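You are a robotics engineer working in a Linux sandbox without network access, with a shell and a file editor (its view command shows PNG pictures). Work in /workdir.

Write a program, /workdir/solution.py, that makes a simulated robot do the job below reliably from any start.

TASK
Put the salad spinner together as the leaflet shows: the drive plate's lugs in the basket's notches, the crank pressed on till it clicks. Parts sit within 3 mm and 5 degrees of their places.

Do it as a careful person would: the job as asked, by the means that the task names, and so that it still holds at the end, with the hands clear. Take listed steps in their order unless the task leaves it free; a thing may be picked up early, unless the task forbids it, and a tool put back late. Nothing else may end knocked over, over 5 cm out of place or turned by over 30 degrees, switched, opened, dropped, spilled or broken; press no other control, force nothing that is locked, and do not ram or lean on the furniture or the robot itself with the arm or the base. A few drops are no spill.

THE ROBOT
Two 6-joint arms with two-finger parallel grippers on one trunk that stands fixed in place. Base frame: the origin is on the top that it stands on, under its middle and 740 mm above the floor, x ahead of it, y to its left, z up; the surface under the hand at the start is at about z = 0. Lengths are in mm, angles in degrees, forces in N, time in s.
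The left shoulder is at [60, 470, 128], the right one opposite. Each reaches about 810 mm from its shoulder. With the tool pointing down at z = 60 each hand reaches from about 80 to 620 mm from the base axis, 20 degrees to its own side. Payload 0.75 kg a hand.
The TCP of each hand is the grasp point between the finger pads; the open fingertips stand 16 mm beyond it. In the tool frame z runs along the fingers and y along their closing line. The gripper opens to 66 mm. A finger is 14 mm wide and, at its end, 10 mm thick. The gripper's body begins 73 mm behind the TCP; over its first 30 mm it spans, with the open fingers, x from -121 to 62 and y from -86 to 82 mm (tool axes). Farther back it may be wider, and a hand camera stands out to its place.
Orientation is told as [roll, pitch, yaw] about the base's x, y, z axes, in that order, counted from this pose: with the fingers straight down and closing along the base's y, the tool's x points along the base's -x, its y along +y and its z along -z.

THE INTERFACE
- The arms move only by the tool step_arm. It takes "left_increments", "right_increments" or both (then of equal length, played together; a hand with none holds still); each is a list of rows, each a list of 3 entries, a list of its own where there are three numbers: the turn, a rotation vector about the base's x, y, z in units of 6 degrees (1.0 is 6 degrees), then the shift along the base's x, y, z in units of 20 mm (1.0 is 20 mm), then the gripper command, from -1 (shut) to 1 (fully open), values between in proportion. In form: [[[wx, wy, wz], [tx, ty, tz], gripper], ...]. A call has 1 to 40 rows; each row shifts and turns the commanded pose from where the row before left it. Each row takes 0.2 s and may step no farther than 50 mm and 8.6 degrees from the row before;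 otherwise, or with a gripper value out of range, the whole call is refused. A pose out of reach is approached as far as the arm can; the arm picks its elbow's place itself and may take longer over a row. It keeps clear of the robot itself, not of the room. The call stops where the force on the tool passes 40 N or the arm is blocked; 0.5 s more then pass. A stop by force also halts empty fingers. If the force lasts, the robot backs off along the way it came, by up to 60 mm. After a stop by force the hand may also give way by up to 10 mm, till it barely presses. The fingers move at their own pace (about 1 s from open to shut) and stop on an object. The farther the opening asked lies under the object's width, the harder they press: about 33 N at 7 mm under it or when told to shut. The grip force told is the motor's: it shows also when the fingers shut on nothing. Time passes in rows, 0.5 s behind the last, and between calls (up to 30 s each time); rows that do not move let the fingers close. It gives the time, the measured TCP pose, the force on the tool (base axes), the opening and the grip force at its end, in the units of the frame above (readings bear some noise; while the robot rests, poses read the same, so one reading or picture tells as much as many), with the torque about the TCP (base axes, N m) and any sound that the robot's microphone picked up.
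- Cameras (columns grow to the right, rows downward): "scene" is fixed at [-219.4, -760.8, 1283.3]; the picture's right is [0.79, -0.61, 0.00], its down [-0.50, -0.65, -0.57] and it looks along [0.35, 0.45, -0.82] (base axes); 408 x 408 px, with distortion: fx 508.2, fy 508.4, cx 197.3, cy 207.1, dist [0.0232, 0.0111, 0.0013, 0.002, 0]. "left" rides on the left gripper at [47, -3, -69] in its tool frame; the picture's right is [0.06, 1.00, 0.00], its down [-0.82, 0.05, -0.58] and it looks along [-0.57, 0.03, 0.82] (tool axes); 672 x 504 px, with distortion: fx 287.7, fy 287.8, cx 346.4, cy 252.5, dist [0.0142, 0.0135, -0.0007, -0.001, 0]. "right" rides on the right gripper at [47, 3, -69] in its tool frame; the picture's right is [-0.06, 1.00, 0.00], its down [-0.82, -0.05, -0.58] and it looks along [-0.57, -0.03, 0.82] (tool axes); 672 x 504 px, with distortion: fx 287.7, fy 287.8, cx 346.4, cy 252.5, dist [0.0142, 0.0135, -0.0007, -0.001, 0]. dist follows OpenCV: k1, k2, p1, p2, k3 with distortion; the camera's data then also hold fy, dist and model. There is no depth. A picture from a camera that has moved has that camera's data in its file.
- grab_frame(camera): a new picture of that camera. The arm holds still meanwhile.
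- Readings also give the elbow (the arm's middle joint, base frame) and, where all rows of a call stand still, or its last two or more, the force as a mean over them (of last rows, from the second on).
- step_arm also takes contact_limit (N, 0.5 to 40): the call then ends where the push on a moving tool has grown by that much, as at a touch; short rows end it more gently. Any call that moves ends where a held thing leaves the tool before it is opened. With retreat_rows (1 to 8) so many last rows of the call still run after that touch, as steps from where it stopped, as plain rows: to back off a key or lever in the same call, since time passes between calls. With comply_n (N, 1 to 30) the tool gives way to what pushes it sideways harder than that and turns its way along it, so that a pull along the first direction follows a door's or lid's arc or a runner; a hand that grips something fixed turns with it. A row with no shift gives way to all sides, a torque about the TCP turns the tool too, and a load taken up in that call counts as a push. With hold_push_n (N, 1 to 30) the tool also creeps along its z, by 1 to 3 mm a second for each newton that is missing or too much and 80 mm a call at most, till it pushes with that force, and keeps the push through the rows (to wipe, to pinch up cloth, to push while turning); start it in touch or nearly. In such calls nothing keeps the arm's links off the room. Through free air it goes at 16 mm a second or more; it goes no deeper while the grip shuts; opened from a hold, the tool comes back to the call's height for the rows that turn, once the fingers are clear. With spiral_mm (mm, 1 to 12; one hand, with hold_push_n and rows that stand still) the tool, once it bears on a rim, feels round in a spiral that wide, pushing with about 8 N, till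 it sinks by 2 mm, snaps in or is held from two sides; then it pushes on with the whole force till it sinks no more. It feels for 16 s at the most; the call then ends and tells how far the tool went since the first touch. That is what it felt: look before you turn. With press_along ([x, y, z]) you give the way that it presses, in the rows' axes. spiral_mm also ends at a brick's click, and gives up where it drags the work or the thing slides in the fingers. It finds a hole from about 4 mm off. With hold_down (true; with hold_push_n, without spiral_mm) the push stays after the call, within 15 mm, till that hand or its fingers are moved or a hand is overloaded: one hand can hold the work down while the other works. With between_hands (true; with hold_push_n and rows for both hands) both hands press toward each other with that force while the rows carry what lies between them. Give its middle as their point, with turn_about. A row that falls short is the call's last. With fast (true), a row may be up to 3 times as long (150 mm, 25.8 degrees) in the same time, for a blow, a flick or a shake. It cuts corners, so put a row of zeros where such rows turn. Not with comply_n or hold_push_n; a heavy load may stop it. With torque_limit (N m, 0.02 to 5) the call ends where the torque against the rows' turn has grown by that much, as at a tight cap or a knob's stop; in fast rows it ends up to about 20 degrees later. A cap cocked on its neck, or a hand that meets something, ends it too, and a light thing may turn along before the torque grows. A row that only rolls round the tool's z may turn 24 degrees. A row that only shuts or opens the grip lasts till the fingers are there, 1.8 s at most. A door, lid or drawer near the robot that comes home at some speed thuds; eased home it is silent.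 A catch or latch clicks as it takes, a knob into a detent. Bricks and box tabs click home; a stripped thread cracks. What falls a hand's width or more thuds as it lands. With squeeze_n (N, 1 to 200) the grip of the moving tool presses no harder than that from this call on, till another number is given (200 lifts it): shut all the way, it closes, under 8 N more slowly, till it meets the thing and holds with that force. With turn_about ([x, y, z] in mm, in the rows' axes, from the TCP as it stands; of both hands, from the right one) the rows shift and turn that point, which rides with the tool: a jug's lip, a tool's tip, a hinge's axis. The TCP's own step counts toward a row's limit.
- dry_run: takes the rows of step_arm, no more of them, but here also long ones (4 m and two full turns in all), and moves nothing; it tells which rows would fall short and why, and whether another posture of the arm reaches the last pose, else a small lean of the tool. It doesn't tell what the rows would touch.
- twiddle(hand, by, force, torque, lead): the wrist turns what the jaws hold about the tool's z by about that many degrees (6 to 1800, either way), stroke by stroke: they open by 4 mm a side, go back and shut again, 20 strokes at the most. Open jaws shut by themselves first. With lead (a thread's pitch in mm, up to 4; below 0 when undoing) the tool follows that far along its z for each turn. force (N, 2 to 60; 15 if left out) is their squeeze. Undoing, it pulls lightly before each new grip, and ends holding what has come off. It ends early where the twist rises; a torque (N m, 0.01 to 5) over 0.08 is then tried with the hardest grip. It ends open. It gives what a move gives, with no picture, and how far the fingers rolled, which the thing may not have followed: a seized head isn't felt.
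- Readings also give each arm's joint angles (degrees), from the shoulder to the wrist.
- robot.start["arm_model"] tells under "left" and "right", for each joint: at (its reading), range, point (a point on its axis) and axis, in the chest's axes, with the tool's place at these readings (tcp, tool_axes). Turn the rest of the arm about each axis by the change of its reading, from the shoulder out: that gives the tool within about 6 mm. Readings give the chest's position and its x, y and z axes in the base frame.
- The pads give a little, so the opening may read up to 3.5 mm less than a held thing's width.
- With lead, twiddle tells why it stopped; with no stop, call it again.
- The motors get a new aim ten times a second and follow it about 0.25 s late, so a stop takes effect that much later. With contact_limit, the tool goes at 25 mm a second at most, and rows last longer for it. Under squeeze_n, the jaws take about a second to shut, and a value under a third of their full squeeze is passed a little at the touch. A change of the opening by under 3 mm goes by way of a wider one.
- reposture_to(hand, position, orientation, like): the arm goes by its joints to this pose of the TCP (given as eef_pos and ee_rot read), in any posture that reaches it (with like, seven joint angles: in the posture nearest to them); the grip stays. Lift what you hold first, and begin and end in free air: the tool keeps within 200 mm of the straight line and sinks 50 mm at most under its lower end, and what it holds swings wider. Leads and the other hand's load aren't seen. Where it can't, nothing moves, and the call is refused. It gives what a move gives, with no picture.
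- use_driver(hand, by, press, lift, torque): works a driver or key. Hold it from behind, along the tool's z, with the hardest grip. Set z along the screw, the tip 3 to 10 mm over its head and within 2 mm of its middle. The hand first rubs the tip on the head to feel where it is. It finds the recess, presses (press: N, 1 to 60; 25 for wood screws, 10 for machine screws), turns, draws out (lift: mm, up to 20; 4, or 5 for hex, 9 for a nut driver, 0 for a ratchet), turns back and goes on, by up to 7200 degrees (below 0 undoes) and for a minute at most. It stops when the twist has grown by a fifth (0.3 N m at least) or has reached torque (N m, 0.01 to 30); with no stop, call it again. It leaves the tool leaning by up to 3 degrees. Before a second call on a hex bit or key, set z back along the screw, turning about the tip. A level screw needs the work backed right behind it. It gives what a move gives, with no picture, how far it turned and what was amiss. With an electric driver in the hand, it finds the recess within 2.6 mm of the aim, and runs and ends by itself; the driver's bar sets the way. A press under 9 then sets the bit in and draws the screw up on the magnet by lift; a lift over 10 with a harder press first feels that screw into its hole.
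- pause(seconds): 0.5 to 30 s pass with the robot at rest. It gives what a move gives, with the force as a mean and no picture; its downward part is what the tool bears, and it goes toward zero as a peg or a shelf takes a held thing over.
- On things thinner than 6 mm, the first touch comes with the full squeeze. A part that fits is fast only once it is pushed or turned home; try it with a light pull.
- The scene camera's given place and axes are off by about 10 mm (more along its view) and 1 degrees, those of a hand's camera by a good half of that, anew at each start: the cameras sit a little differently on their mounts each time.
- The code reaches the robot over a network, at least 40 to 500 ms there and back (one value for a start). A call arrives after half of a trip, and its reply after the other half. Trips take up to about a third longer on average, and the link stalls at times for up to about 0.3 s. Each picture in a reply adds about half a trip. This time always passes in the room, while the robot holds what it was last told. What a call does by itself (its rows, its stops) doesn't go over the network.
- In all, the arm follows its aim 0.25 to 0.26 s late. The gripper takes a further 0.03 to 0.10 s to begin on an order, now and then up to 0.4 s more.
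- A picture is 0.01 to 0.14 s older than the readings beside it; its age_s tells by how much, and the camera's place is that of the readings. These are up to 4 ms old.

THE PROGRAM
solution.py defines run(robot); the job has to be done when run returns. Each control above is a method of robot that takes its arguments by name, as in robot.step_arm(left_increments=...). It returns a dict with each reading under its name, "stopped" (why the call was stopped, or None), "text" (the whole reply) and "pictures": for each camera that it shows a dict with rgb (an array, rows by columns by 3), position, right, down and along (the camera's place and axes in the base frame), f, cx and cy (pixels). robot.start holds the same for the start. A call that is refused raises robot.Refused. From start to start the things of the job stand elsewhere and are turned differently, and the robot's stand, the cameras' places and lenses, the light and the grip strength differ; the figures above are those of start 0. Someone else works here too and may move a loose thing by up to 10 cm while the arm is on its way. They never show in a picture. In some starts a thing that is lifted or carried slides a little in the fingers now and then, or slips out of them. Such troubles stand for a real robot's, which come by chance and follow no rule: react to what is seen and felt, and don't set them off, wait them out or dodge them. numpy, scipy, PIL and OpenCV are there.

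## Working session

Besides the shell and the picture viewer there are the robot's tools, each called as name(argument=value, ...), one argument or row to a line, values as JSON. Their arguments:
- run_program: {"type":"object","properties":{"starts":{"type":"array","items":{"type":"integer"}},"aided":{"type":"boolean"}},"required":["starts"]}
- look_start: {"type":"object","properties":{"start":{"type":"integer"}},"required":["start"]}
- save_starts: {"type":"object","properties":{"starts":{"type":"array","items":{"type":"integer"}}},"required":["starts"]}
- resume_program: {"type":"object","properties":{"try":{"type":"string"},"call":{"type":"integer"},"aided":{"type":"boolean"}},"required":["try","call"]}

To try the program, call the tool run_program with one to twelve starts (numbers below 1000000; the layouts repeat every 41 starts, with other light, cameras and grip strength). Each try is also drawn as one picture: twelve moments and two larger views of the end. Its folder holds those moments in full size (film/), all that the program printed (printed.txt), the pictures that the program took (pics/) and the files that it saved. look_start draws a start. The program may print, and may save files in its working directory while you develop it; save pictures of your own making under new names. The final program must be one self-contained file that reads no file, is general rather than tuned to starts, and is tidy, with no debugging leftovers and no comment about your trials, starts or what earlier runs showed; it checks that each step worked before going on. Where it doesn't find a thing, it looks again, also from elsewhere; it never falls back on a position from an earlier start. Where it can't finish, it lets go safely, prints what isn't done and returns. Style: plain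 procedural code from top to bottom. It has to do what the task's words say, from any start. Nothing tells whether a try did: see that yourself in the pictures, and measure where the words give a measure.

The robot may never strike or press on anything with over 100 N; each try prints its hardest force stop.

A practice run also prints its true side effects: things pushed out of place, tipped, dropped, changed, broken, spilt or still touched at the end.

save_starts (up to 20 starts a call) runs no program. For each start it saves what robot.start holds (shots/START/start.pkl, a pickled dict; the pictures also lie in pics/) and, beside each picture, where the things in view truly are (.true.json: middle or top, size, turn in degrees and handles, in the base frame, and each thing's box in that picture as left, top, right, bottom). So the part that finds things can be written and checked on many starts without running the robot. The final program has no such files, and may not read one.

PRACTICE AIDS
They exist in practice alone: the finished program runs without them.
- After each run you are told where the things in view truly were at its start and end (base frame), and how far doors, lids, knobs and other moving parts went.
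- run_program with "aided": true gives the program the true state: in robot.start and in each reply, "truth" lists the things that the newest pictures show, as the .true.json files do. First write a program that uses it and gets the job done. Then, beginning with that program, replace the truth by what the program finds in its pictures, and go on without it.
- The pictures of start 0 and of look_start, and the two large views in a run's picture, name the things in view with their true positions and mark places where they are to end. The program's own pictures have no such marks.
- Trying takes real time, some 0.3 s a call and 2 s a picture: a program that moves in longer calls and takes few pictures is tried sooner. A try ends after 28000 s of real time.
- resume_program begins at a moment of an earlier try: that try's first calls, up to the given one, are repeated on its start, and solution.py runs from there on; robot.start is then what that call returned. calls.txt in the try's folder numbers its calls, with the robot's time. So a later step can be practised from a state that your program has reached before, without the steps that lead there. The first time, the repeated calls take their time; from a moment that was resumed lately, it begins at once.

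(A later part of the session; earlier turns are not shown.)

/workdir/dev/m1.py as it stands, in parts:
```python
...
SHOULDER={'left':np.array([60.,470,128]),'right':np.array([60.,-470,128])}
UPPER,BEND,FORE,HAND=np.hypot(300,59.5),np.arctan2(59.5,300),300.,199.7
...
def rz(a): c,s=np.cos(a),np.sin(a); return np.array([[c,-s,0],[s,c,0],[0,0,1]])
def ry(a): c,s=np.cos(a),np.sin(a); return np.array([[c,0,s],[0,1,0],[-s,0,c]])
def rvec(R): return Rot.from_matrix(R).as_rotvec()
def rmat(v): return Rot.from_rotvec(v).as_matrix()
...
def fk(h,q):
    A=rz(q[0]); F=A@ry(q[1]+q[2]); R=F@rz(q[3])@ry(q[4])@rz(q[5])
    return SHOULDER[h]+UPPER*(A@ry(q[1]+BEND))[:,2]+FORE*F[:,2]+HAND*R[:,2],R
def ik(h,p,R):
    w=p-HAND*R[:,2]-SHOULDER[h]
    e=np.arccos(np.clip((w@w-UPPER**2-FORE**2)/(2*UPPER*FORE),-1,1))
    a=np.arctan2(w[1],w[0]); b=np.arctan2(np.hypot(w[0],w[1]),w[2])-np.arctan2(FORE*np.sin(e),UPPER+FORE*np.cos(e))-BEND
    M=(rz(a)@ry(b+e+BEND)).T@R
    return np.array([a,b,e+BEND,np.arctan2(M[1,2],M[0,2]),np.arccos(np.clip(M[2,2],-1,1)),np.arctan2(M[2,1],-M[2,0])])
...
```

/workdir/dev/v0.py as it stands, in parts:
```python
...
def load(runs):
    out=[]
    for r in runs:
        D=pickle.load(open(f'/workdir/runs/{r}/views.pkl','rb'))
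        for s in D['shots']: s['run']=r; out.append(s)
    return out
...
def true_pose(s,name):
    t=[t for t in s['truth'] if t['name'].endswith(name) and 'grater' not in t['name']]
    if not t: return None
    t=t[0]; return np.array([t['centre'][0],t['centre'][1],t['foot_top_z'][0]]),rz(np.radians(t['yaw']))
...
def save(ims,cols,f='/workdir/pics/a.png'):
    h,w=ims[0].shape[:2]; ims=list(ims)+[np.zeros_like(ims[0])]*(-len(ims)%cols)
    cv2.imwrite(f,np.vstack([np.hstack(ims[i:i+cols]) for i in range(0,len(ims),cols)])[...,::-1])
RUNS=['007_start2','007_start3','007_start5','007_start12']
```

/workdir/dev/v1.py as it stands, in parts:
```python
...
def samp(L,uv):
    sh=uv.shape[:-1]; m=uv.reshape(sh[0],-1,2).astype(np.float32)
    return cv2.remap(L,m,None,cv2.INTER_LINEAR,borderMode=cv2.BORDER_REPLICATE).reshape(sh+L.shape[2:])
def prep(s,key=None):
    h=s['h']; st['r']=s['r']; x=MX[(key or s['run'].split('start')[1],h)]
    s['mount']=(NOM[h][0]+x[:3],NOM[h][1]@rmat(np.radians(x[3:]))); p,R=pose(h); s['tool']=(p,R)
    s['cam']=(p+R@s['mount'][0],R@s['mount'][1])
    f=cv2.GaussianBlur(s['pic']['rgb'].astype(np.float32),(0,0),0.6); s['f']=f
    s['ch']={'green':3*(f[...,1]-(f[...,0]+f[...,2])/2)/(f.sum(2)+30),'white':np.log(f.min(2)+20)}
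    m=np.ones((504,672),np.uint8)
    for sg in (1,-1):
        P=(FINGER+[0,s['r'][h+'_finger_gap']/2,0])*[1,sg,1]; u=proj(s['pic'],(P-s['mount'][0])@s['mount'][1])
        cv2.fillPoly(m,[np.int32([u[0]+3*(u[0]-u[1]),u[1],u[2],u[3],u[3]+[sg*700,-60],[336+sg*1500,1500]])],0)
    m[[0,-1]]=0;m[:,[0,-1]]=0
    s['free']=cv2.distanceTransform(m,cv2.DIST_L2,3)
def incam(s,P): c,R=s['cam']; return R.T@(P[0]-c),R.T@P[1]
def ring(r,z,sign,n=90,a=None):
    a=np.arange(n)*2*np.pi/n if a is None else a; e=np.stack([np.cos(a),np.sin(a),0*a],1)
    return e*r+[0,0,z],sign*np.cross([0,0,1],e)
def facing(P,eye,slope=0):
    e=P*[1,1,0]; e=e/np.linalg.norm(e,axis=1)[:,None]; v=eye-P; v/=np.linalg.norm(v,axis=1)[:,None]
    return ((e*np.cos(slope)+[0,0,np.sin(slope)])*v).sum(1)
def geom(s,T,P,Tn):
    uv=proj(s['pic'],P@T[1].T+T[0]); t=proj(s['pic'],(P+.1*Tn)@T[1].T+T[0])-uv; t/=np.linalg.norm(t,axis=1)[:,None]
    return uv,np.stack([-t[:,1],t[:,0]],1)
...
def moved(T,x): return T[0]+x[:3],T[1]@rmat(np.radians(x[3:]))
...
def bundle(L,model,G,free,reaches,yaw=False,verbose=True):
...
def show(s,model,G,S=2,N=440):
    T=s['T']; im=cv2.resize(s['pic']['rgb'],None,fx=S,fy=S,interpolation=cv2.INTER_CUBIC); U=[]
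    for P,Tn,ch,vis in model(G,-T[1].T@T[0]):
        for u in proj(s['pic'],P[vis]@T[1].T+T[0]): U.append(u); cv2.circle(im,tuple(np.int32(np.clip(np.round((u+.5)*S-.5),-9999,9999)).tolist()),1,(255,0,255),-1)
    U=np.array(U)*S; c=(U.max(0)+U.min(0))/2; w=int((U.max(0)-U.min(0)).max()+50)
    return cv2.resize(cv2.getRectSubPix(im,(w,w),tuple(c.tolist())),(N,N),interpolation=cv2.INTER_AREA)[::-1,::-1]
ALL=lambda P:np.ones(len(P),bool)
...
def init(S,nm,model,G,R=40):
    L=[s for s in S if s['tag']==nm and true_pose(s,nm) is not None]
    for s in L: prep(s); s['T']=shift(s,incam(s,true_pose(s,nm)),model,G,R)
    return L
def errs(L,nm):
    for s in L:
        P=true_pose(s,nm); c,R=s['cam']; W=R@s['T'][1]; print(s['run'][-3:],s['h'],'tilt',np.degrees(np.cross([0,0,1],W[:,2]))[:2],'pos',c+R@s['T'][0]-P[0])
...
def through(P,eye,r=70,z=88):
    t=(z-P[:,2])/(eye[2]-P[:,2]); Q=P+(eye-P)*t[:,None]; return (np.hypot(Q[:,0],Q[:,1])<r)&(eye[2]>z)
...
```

View /workdir/pics/a.png

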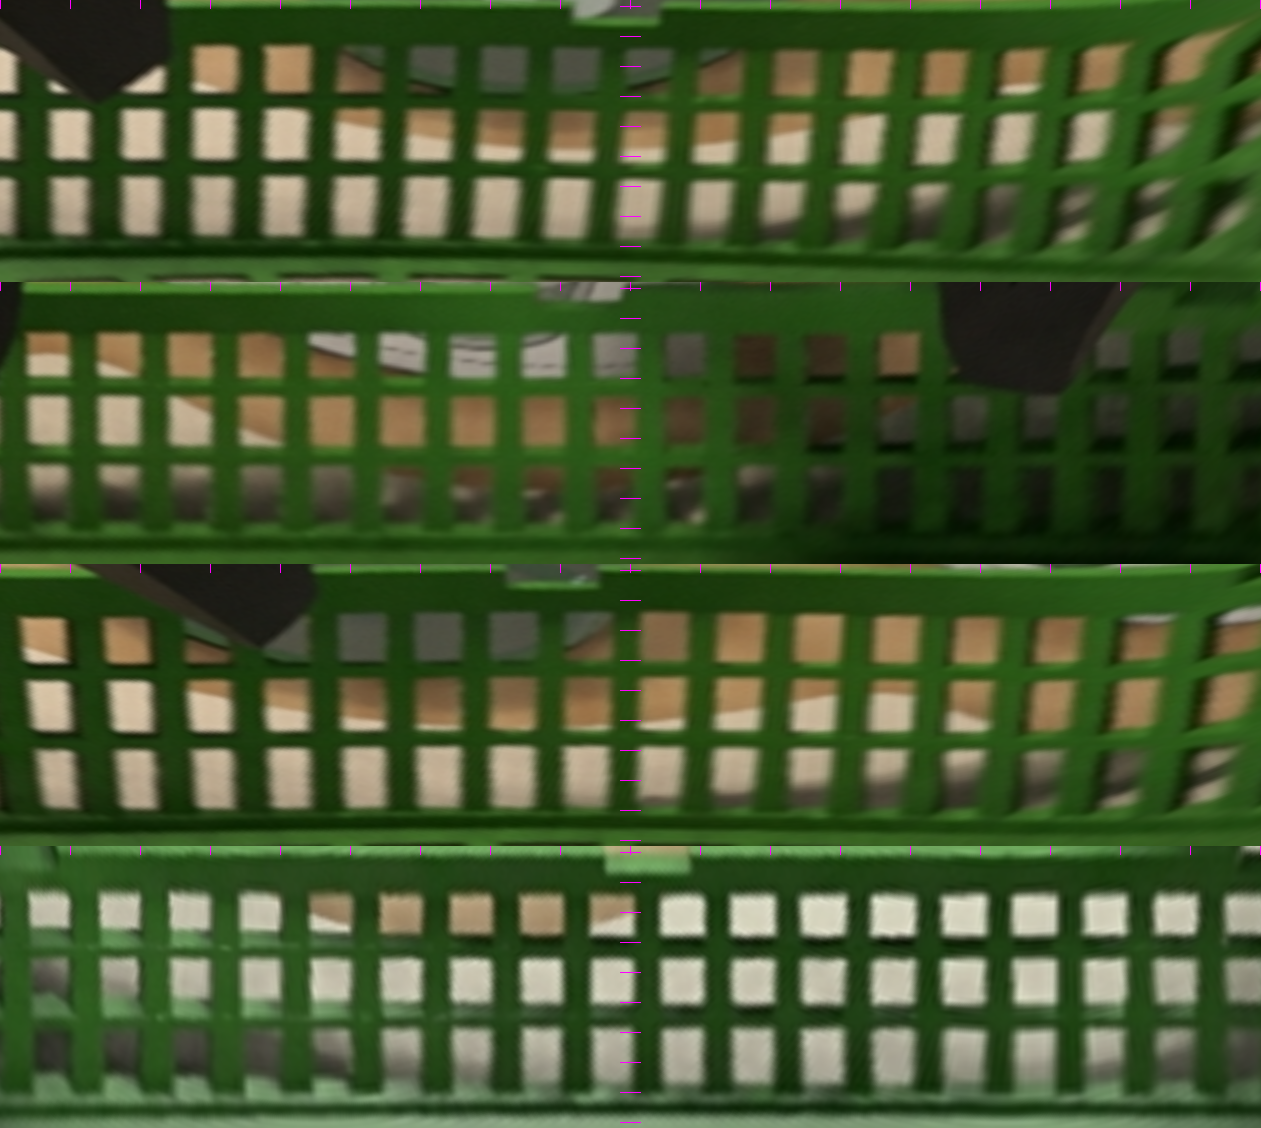

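```bash
cd /workdir; cat >> dev/v1.py <<'EOF'
def basket(G,eye):
    o=[]; a=np.radians(np.concatenate([np.linspace(10,80,20)+90*k for k in range(4)]))
    P,T=ring(76,88,1,a=a); o.append((P,T,'green',facing(P,eye,0)<-.03))
    a=np.radians(np.arange(18)*20+G['ph'])
    for k,sg in (('r1',1),('r2',-1),('r3',1),('r4',-1)):
        P,T=ring(G[k],G['zf'],sg,a=a); P[:,2]*=sg*facing(P,eye)<0; o.append((P,T,'green',through(P,eye)))
    a=np.radians(np.arange(36)*10+5)
    for k,sg in (('a',-1),('b',1),('c',-1),('d',1),('e',-1)):
        P,T=ring(G['r'+k],G['z'+k],sg,a=a); o.append((P,T,'green',through(P,eye,73)&(facing(P,eye,-.2)<-.15)))
    for r,z in ((G['rr'],68),(G['rs'],47)):
        P,T=ring(r,z,1,36); E=P*[1,1,0]/r; U=E*.2+[0,0,1]
        for sg in (1,-1):
            Q=P+sg*T*G['w']+E*(G['t']*(((eye-P)*T).sum(1)*sg>0))[:,None]; o.append((Q,-sg*U,'green',through(P,eye,73)&(facing(P,eye,-.2)<-.15)))
    return o
def gsc(s,T,model,G,blur=1.):
    eye=-T[1].T@T[0]; sc=0
    for P,Tn,ch,vis in model(G,eye):
        if vis.sum()==0: continue
        uv,n=geom(s,T,P[vis],Tn[vis]); L=s['ch'][ch]; U=uv[None]
        sc=sc+(np.clip(samp(L,U-1.5*n)-samp(L,U+1.5*n),-.3,.3)*(samp(s['free'],U)>5)).sum()
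    return sc
EOF
cat > dev/t.py <<'EOF'
from v1 import *
L=pickle.load(open('/tmp/Lb.pkl','rb'))
G=dict(ph=10,r1=24,r2=36,r3=40,r4=52,zf=3,ra=72,za=77,rb=71,zb=60,rc=67,zc=56,rd=66.5,zd=38,re=63,ze=33,rr=70,rs=65.5,w=2,t=2)
for s in L:
    P=true_pose(s,'basket'); T=s['T']; W=incam(s,P)[1]; y=np.arctan2(*(T[1].T@W[:,0])[[1,0]]); T=(T[0],T[1]@rz(y))
    ys=np.arange(-5,5,.5); s['T']=moved(T,np.r_[0,0,0,0,0,ys[np.argmax([gsc(s,moved(T,np.r_[0,0,0,0,0,y]),basket,G) for y in ys])]])
print([round(sum(gsc(s,s['T'],basket,{**G,'ph':ph}) for s in L)) for ph in (0,5,10,15)])
G=bundle(L,basket,G,[],[4,4,3],True,False); G=bundle(L,basket,G,[k for k in G if k!='ph'],[3,3,2,2,2],True)
pickle.dump([(s['run'],s['h'],'basket',s['tool'],s['mount'],s['T'],true_pose(s,'basket')) for s in L],open('dev/o_basket.pkl','wb'))
ims=[show(L[i],basket,G) for i in (0,4,6)]
S=load(RUNS); S=[s for s in S if not (s['run']=='007_start5' and s['h']=='left')]
G=dict(rd=20,zd=4,ro=67,ri=58,zr=3)
L=init(S,'bowl',bowl,G); G=bundle(L,bowl,G,[],[8,6,4],verbose=False); G=bundle(L,bowl,G,['zd','ro','ri'],[4,3,3,2,2])
pickle.dump(L,open('/tmp/Lw.pkl','wb'))
ims+=[show(L[i],bowl,G) for i in (0,9,-1,20,30,40)]
save(ims,3)
EOF
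time python3 dev/t.py
```

```text
[2617, 2904, 2974, 2908]
{'ph': 10.0, 'r1': 24.03, 'r2': 35.86, 'r3': 40.03, 'r4': 51.95, 'zf': 2.76, 'ra': 72.64, 'za': 74.31, 'rb': 72.05, 'zb': 56.97, 'rc': 68.66, 'zc': 53.05, 'rd': 67.26, 'zd': 33.84, 're': 63.81, 'ze': 29.94, 'rr': 71.65, 'rs': 67.13, 'w': 2.19, 't': 2.09}
[0 n2004 mad0.11 in0.96] [1 n532 mad0.24 in0.94] [2 n532 mad0.22 in0.96] [3 n532 mad0.15 in0.99] [4 n520 mad0.17 in0.96] [5 n944 mad0.16 in0.91] [6 n948 mad0.13 in0.98] [7 n993 mad0.24 in0.84] [8 n965 mad0.16 in0.94] [9 n974 mad0.32 in0.82] [10 n932 mad0.19 in0.93] [11 n928 mad0.16 in0.93] [12 n971 mad0.20 in0.93] [13 n972 mad0.16 in0.94]
inl [343 389 383 435 280 422 133 338 325 369 348 402 257 398 441 341 466 458 176 423 368 445 450 433 425 251 414 452 430 287 349 409]
{'rd': 20.0, 'zd': 8.31, 'ro': 70.53, 'ri': 58.0, 'zr': 3.0}
[0 n2040 mad0.13 in0.99] [1 n3263 mad0.27 in0.90] [2 n2927 mad0.55 in0.75]
inl [151 103 154 131 131 112 170 122 162 115 131 114 140 110 109 138  19 158 110 135 136 122 135 137 144  86 111 120 122  88 103 112 127 144 143 168 137 169 137 126 120 148 132 138 114 171 121
 111 130 143 162 128 122 122 123 100]
real	0m19.976s
user	0m18.735s
sys	0m1.660s
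```

View /workdir/pics/a.png

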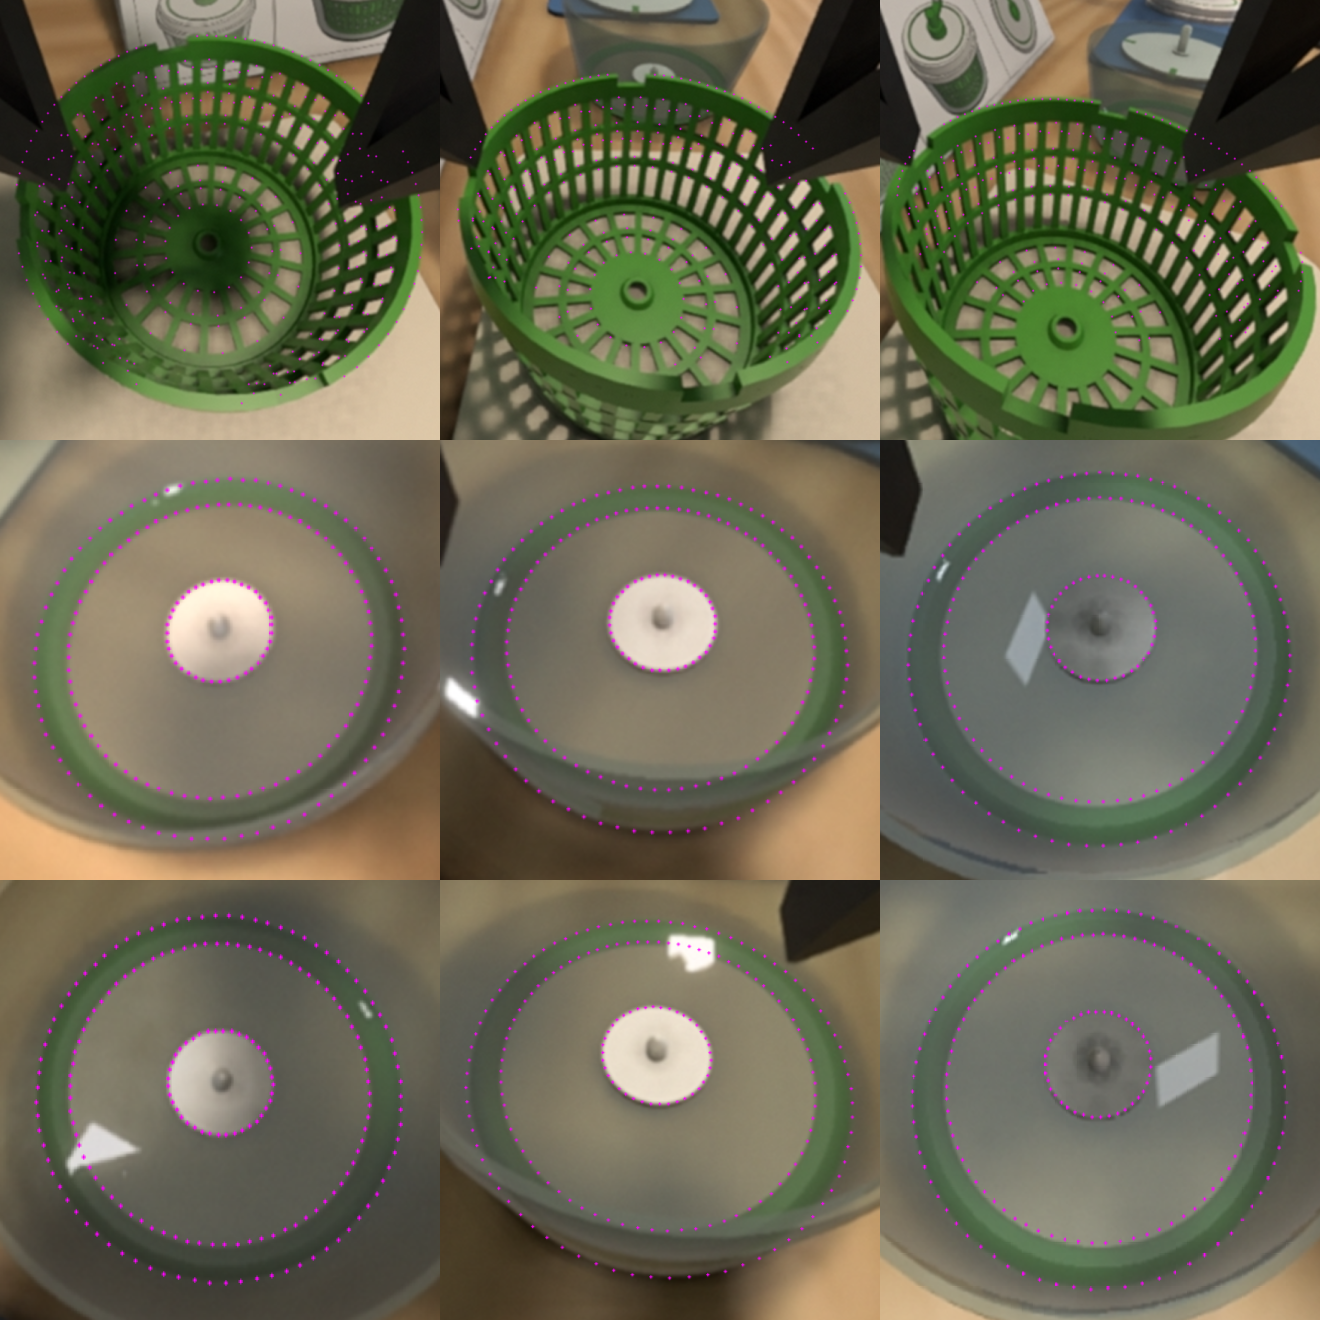

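```bash
cd /workdir; cat > dev/kerr.py <<'EOF'
from v1 import *
O=sum([pickle.load(open(f'dev/o_{n}.pkl','rb')) for n in ('lid','plate','basket')],[])
def jac(h,q):
    p,R=fk(h,q); J=[]
    for i in range(6):
        p1,R1=fk(h,q+1e-5*np.eye(6)[i]); J.append(np.r_[p1-p,rvec(R1@R.T)]/1e-5)
    return np.array(J).T
def gtorque(h,q):
    A=rz(q[0]); F=A@ry(q[1]+q[2]); R=fk(h,q)[1]
    u=UPPER*np.sin(q[1]+BEND); f=FORE*np.sin(q[1]+q[2]); w=(A.T@(R@[-25,0,90]))
    ax5=(F@rz(q[3]))[:,1]; mom=np.cross(R@[-25,0,90],[0,0,-1])
    return np.array([0,(2.0*u+1.3*f+.9*w[0])/1000,(1.3*f+.9*w[0])/1000,.9*mom@F[:,2]/1000,.9*mom@ax5/1000,.9*mom@R[:,2]/1000])
def pred(o,x,sag):
    run,h,nm,tool,mount,T,P=o
    q=ik(h,*tool); p,R=fk(h,q+np.radians(x[:6]+sag*gtorque(h,q)))
    R=R@rmat(np.radians(x[6:9])); c=p+R@(mount[0]+x[9:12]); Rc=R@mount[1]
    return c+Rc@T[0],Rc@T[1]
def res(L,x,sag):
    out=[]
    for o in L:
        p,W=pred(o,x,sag); k={'lid':12,'plate':15,'basket':12}[o[2]]
        ya=(np.degrees(np.arctan2(*(o[6][1].T@W[:,0])[[1,0]]))+45)%90-45 if o[2]!='lid' else 0
        out.append(np.r_[p+W[:,2]*30-[0,0,30]-o[6][0]-x[k:k+3],np.degrees(W[:2,2]),ya-x[18]*(o[2]!='lid')])
    return np.array(out)
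K=[(r,h) for r in RUNS for h in SHOULDER]; LL={k:[o for o in O if (o[0],o[1])==k] for k in K}
SIG=np.r_[[2]*6,[.3]*3,[.7]*3,[.5]*6,.4]
for usesag in (0,1):
    def f(v): return np.concatenate([np.r_[(res(LL[k],v[6+19*i:25+19*i],v[:6]*usesag)/[.7,.7,.7,.2,.2,.2]).ravel(),v[6+19*i:25+19*i]/SIG] for i,k in enumerate(K)]+[v[:6]/20])
    v=least_squares(f,np.zeros(6+19*len(K)),loss='soft_l1',max_nfev=8).x
    print('sag',v[:6])
    for i,k in enumerate(K):
        r=res(LL[k],v[6+19*i:25+19*i],v[:6]*usesag); print(k[0][9:],k[1],v[6+19*i:12+19*i],v[12+19*i:18+19*i],'mad',np.median(np.abs(r),0)*1.48)
EOF
time python3 dev/kerr.py
```

```text
sag [0. 0. 0. 0. 0. 0.]
2 left [ 1.1  -0.16 -0.22 -1.52  0.91 -1.99] [ 0.34 -0.22 -1.68 -0.13  0.21 -0.33] mad [1.29 0.73 0.26 0.31 0.18 0.12]
2 right [-0.09  0.36 -0.7  -0.1   1.    1.55] [-0.06 -0.17  1.25 -0.01 -0.05 -0.3 ] mad [0.31 0.16 0.46 0.16 0.28 0.01]
3 left [-0.96 -0.02 -0.41  1.99 -0.33 -0.77] [ 0.21 -0.08 -0.52 -0.1  -0.24 -0.11] mad [0.91 0.36 0.26 0.23 0.2  0.09]
3 right [ 2.62  0.34  0.5  -6.09 -0.27 -0.73] [ 0.2  -0.27 -0.48  0.3   0.59  0.22] mad [3.08 1.2  3.37 2.87 2.33 1.23]
5 left [ 1.03  0.25 -0.46 -1.21  1.34 -0.59] [ 0.09 -0.   -0.34 -0.1   0.33 -0.3 ] mad [0.57 0.4  0.41 0.22 0.08 0.04]
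5 right [-0.96  0.68 -0.41 -0.09  1.85  0.52] [-0.2  -0.1   0.31 -0.93 -0.04 -0.06] mad [0.96 0.63 6.   2.84 1.62 0.04]
12 left [ 0.75 -0.17 -0.07 -1.98  0.32  1.62] [ 0.39 -0.04  1.32  0.    0.11 -0.15] mad [0.65 0.32 0.13 0.15 0.17 0.04]
12 right [ 1.01 -0.57  0.37 -1.03 -1.28 -0.83] [-0.19 -0.1  -0.55  0.18  0.12  0.02] mad [0.58 0.82 0.71 0.1  0.11 0.01]
sag [ 0.   -0.25 -0.26 -0.18  0.07  0.  ]
2 left [ 1.11 -0.05 -0.12 -1.52  0.9  -1.96] [ 0.35 -0.22 -1.67 -0.12  0.19 -0.31] mad [1.3  0.75 0.18 0.31 0.19 0.12]
2 right [-0.08  0.47 -0.6  -0.11  1.01  1.54] [-0.07 -0.17  1.25  0.   -0.05 -0.28] mad [0.28 0.17 0.49 0.12 0.27 0.01]
3 left [-0.97  0.12 -0.31  1.95 -0.23 -0.77] [ 0.24 -0.14 -0.53 -0.09 -0.24 -0.1 ] mad [0.53 0.45 0.19 0.06 0.17 0.09]
3 right [ 2.63  0.3   0.63 -6.16 -0.46 -0.76] [ 0.3  -0.14 -0.48  0.36  0.58  0.27] mad [2.29 1.59 3.44 2.83 2.42 1.24]
5 left [ 1.03  0.36 -0.36 -1.21  1.34 -0.57] [ 0.09 -0.   -0.33 -0.13  0.29 -0.28] mad [0.57 0.4  0.4  0.23 0.08 0.04]
5 right [-0.96  0.78 -0.33 -0.09  1.87  0.5 ] [-0.21 -0.09  0.3  -0.93 -0.04 -0.06] mad [1.05 0.68 6.02 2.8  1.64 0.04]
12 left [ 0.74 -0.06  0.01 -1.92  0.29  1.6 ] [ 0.4  -0.05  1.31  0.    0.12 -0.12] mad [0.35 0.33 0.21 0.23 0.16 0.05]
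12 right [ 1.01 -0.47  0.46 -1.04 -1.27 -0.82] [-0.19 -0.1  -0.54  0.19  0.12  0.05] mad [0.59 0.81 0.78 0.11 0.1  0.  ]
real	0m35.583s
user	0m37.238s
sys	0m0.056s
```

```bash
cd /workdir; cat > dev/t.py <<'EOF'
src=open('dev/kerr.py').read().split('for usesag')[0]; exec(src)
for k in [('007_start3','right'),('007_start5','right')]:
  for nm in ('lid','plate'):
    L=[o for o in LL[k] if o[2]==nm]
    v=least_squares(lambda v:np.r_[(res(L,v,0)/[.7,.7,.7,.2,.2,.2]).ravel(),v/SIG],np.zeros(19),loss='soft_l1').x
    r=res(L,v,0); print(k,nm,v[:6],np.median(np.abs(r),0)*1.48)
    if nm=='plate': print(r)
import json
for s in range(40):
    T={}
    for c in ['scene','left','right']:
        for t in json.load(open(f'shots/{s}/pics/000_{c}.true.json'))['things']: T[t['name']]=t
    print(s,[(n.split()[-1],t['tilt'],t['foot_top_z']) for n,t in T.items() if n.startswith(('spinner','drive')) and (t['tilt'] or t['foot_top_z'][0]!=8) and 'bowl' not in n],end='; ')
EOF
time python3 dev/t.py
```

```text
('007_start3', 'right') lid [ 6.61 -2.45  3.99 -9.39 -3.79 -0.81] [6.09 1.21 1.02 0.34 0.25 0.  ]
('007_start3', 'right') plate [ 1.53  0.62 -0.34 -5.74  0.7  -0.77] [0.39 0.24 0.43 0.13 0.06 0.06]
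[[ 0.22 -0.33 -0.3   0.12 -0.02  0.02]
 [-0.39 -0.53 -2.21  0.08 -0.07  0.08]
 [-0.33  0.07  0.27  0.07 -0.08  0.02]
 [ 0.23  0.13 -0.15 -0.09 -0.14 -0.04]
 [-1.65 -0.09  1.22 -0.17  0.06 -0.14]
 [ 0.3   0.18 -0.26  0.06  0.01 -0.03]
 [-0.05 -0.82 -0.04  0.07  0.    0.04]
 [ 0.05  0.15  0.73 -0.22  0.   -0.04]]
('007_start5', 'right') lid [-1.97  6.03 -3.46  0.43  3.57  0.52] [1.26 0.27 1.45 0.31 0.53 0.  ]
('007_start5', 'right') plate [-0.94  0.2  -0.69 -0.06  2.49  1.01] [0.41 0.47 0.59 0.11 0.19 0.1 ]
[[-0.18 -0.11 -0.11 -0.21  0.06 -0.01]
 [-0.39 -0.59 -1.11  0.02 -0.14 -0.1 ]
 [ 0.97 -0.01  0.83 -0.04  0.26  0.03]
 [-1.1   0.99  0.68 -0.07 -0.12  0.09]
 [-0.27 -0.44 -0.15 -0.11  0.15 -0.07]
 [ 0.2  -0.61 -0.19 -0.13  0.08 -0.03]
 [-0.1   0.04 -0.28 -0.01 -0.08 -0.06]
 [ 0.28  0.19  0.52 -0.08  0.17  0.07]]
0 [('crank', 0, [0.0, 38.0])]; 1 [('lid', 5, [-2.0, 59.0])]; 2 []; 3 [('lid', 5, [-1.0, 59.0])]; 4 [('lid', 1, [6.0, 52.0]), ('crank', 0, [0.0, 38.0])]; 5 [('lid', 4, [-3.0, 58.0])]; 6 []; 7 []; 8 []; 9 [('plate', 6, [-1.0, 63.0])]; 10 [('lid', 5, [-1.0, 58.0])]; 11 []; 12 []; 13 []; 14 []; 15 [('plate', 6, [-2.0, 63.0])]; 16 [('crank', 13, [-1.0, 49.0])]; 17 []; 18 [('crank', 11, [-1.0, 49.0])]; 19 [('crank', 12, [-1.0, 50.0])]; 20 []; 21 [('lid', 4, [-2.0, 57.0])]; 22 [('lid', 4, [-2.0, 59.0])]; 23 []; 24 [('basket', 7, [-2.0, 105.0])]; 25 []; 26 []; 27 []; 28 []; 29 [('lid', 3, [3.0, 54.0])]; 30 []; 31 []; 32 []; 33 []; 34 []; 35 [('lid', 5, [-2.0, 59.0])]; 36 []; 37 [('lid', 4, [-3.0, 57.0])]; 38 [('crank', 0, [0.0, 38.0])]; 39 []; 
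real	0m1.654s
user	0m1.775s
sys	0m0.060s
```

```bash
cd /workdir; sed -i "s/'white':np.log(f.min(2)+20)}/'white':np.log(f.min(2)+20),'pale':3*(f[...,2]+10)\/(f.sum(2)+30)}/" dev/v1.py; cat >> dev/v1.py <<'EOF'
def cyl(x,r,z0,z1,eye,n=36,bev=0):
    c=np.array([x,0,0]); e=eye-c
    P1,T1=ring(r-bev/2,z1-bev/2,1,n); P0,T0=ring(r,z0,1,n); b=np.arctan2(e[1],e[0]); d=np.arccos(min(1,r/np.hypot(e[0],e[1])))
    S=[[r*np.cos(b+sg*d),r*np.sin(b+sg*d),z] for sg in (1,-1) for z in np.linspace(z0+2,z1-3,5)]
    TS=[[0,0,sg] for sg in (1,-1) for z in range(5)]
    return np.vstack([P1,P0,S])+c,np.vstack([T1,T0,TS]),np.r_[facing(P1,e)<-.05,facing(P0,e)>.05,[d>.5]*10]
def crank(G,eye):
    def hits(P,which):
        v=P-eye; v/=np.linalg.norm(v,axis=1)[:,None]; Q=P[:,None]+v[:,None]*np.arange(-50,50,1.)[None,:,None]; x,y,z=np.moveaxis(Q,-1,0); m=1.
        I={'h':(np.hypot(x,y)<G['rh']+m)&(z>-m)&(z<G['zh']+m),'a':(x>0)&(x<G['L']+8)&(np.abs(y)<G['w']+m)&(z>-m)&(z<G['za']+m),'k':(np.hypot(x-G['L'],y)<G['rk']+m)&(z>G['zk'])&(z<38+m)}
        return np.any([I[k].any(1) for k in which],0)
    o=[]
    P,T,v=cyl(0,G['rh'],0,G['zh'],eye,bev=1); o.append((P,T,'green',v&~hits(P,'ak')))
    P,T,v=cyl(G['L'],G['rk'],G['zk'],38,eye,bev=G['bk']); o.append((P,T,'pale',v&~hits(P,'h')))
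    P=np.array([[x,sg*G['w'],G['za'] if sg*eye[1]<G['w'] else G['z0']] for sg in (1,-1) for x in np.linspace(14,54,14)]); T=np.array([[-sg,0,0] for sg in (1,-1) for x in range(14)],float)
    o.append((P,T,'green',~hits(P,'hk')))
    return o
_tp=true_pose
def true_pose(s,name):
    P=_tp(s,name)
    if name=='crank' and P is not None: R=P[1]@rz(np.pi/2); return P[0]-R[:,0]*27.5,R
    return P
def bowl(G,eye):
    o=[]
    P,T=ring(G['rd'],G['zd'],1,40); o.append((P,T,'white',ALL(P)))
    P,T=ring(G['ro'],G['zr'],1,80); o.append((P,T,'green',through(P,eye,80,85)))
    P,T=ring(G['ri'],G['zi'],-1,80); o.append((P,T,'green',through(P,eye,80,85)))
    P,T=ring(86,G['zt'],1,80); o.append((P,T,'pale',facing(P,eye,-.15)<0))
    return o
EOF
cat > dev/t.py <<'EOF'
from v1 import *
S=load(RUNS); S=[s for s in S if not (s['run']=='007_start5' and s['h']=='left' and s['tag']=='bowl')]
G=dict(rh=12,zh=22,L=57,rk=10,zk=7,bk=3,w=8,za=6,z0=0)
L=init(S,'crank',crank,G,24); G=bundle(L,crank,G,[],[8,6,4],True,False); G=bundle(L,crank,G,['zh','L','rk','zk','bk','w','za','z0'],[4,3,3,2,2,2],True)
ims=[show(L[i],crank,G,S=4) for i in (1,7,13)]; pickle.dump([(s['run'],s['h'],'crank',s['tool'],s['mount'],s['T'],true_pose(s,'crank')) for s in L],open('dev/o_crank.pkl','wb'))
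errs(L[:8],'crank')
G=dict(rd=20,zd=5,ro=70,ri=58,zr=0,zi=0,zt=85)
L=init(S,'bowl',bowl,G); G=bundle(L,bowl,G,[],[8,6,4],verbose=False); G=bundle(L,bowl,G,['rd','zd','ro','ri','zr','zi'],[4,3,3,2,2])
pickle.dump([(s['run'],s['h'],'bowl',s['tool'],s['mount'],s['T'],true_pose(s,'bowl')) for s in L],open('dev/o_bowl.pkl','wb'))
ims+=[show(L[i],bowl,G) for i in (0,9,-1)]
save(ims,3)
EOF
time python3 dev/t.py
```

```text
{'rh': 12.0, 'zh': 20.28, 'L': 55.5, 'rk': 11.63, 'zk': 12.95, 'bk': 0.36, 'w': 9.63, 'za': 4.62, 'z0': 1.61}
[0 n652 mad0.19 in0.92] [1 n318 mad0.13 in0.98] [2 n539 mad0.40 in0.85]
inl [75 71 59 71 46 48 61 64 49 51 48 51 57 50 52 45 90 51 50 39 40 57 47 46 48]
rt2 left tilt [1.97 0.18] pos [-0.7  -2.25 -1.37]
rt2 left tilt [3.73 1.5 ] pos [ 2.66  1.71 -2.55]
rt2 left tilt [ 2.62 -0.82] pos [-0.09 -0.42 -0.36]
rt2 left tilt [ 4.64 -0.3 ] pos [ 3.18  1.87 -3.6 ]
rt2 left tilt [4.33 0.15] pos [0.11 2.4  0.92]
rt2 left tilt [3.84 1.66] pos [-2.92  1.86  1.01]
rt2 left tilt [ 3.04 -0.94] pos [-0.01  1.54 -2.07]
rt2 left tilt [2.18 0.12] pos [ 1.48  1.19 -2.74]
{'rd': 19.84, 'zd': 7.14, 'ro': 69.13, 'ri': 57.87, 'zr': 3.77, 'zi': 0.11, 'zt': 85.0}
[0 n2025 mad0.11 in1.00] [1 n2741 mad0.12 in0.98] [2 n2789 mad0.10 in1.00] [3 n1189 mad0.17 in0.93]
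inl [183 152 164 177 165 119 197 141 191 144 179 109 172 117 138 150 168 174 156 175 166 148 162 119 140 128 141 131 151 104 132 114 157 155 146 165 118 172 152 142 179 176 187 172 118 206 138
 139 163 167 166 174 142 155 164 148]
real	0m17.571s
user	0m16.843s
sys	0m0.787s
```

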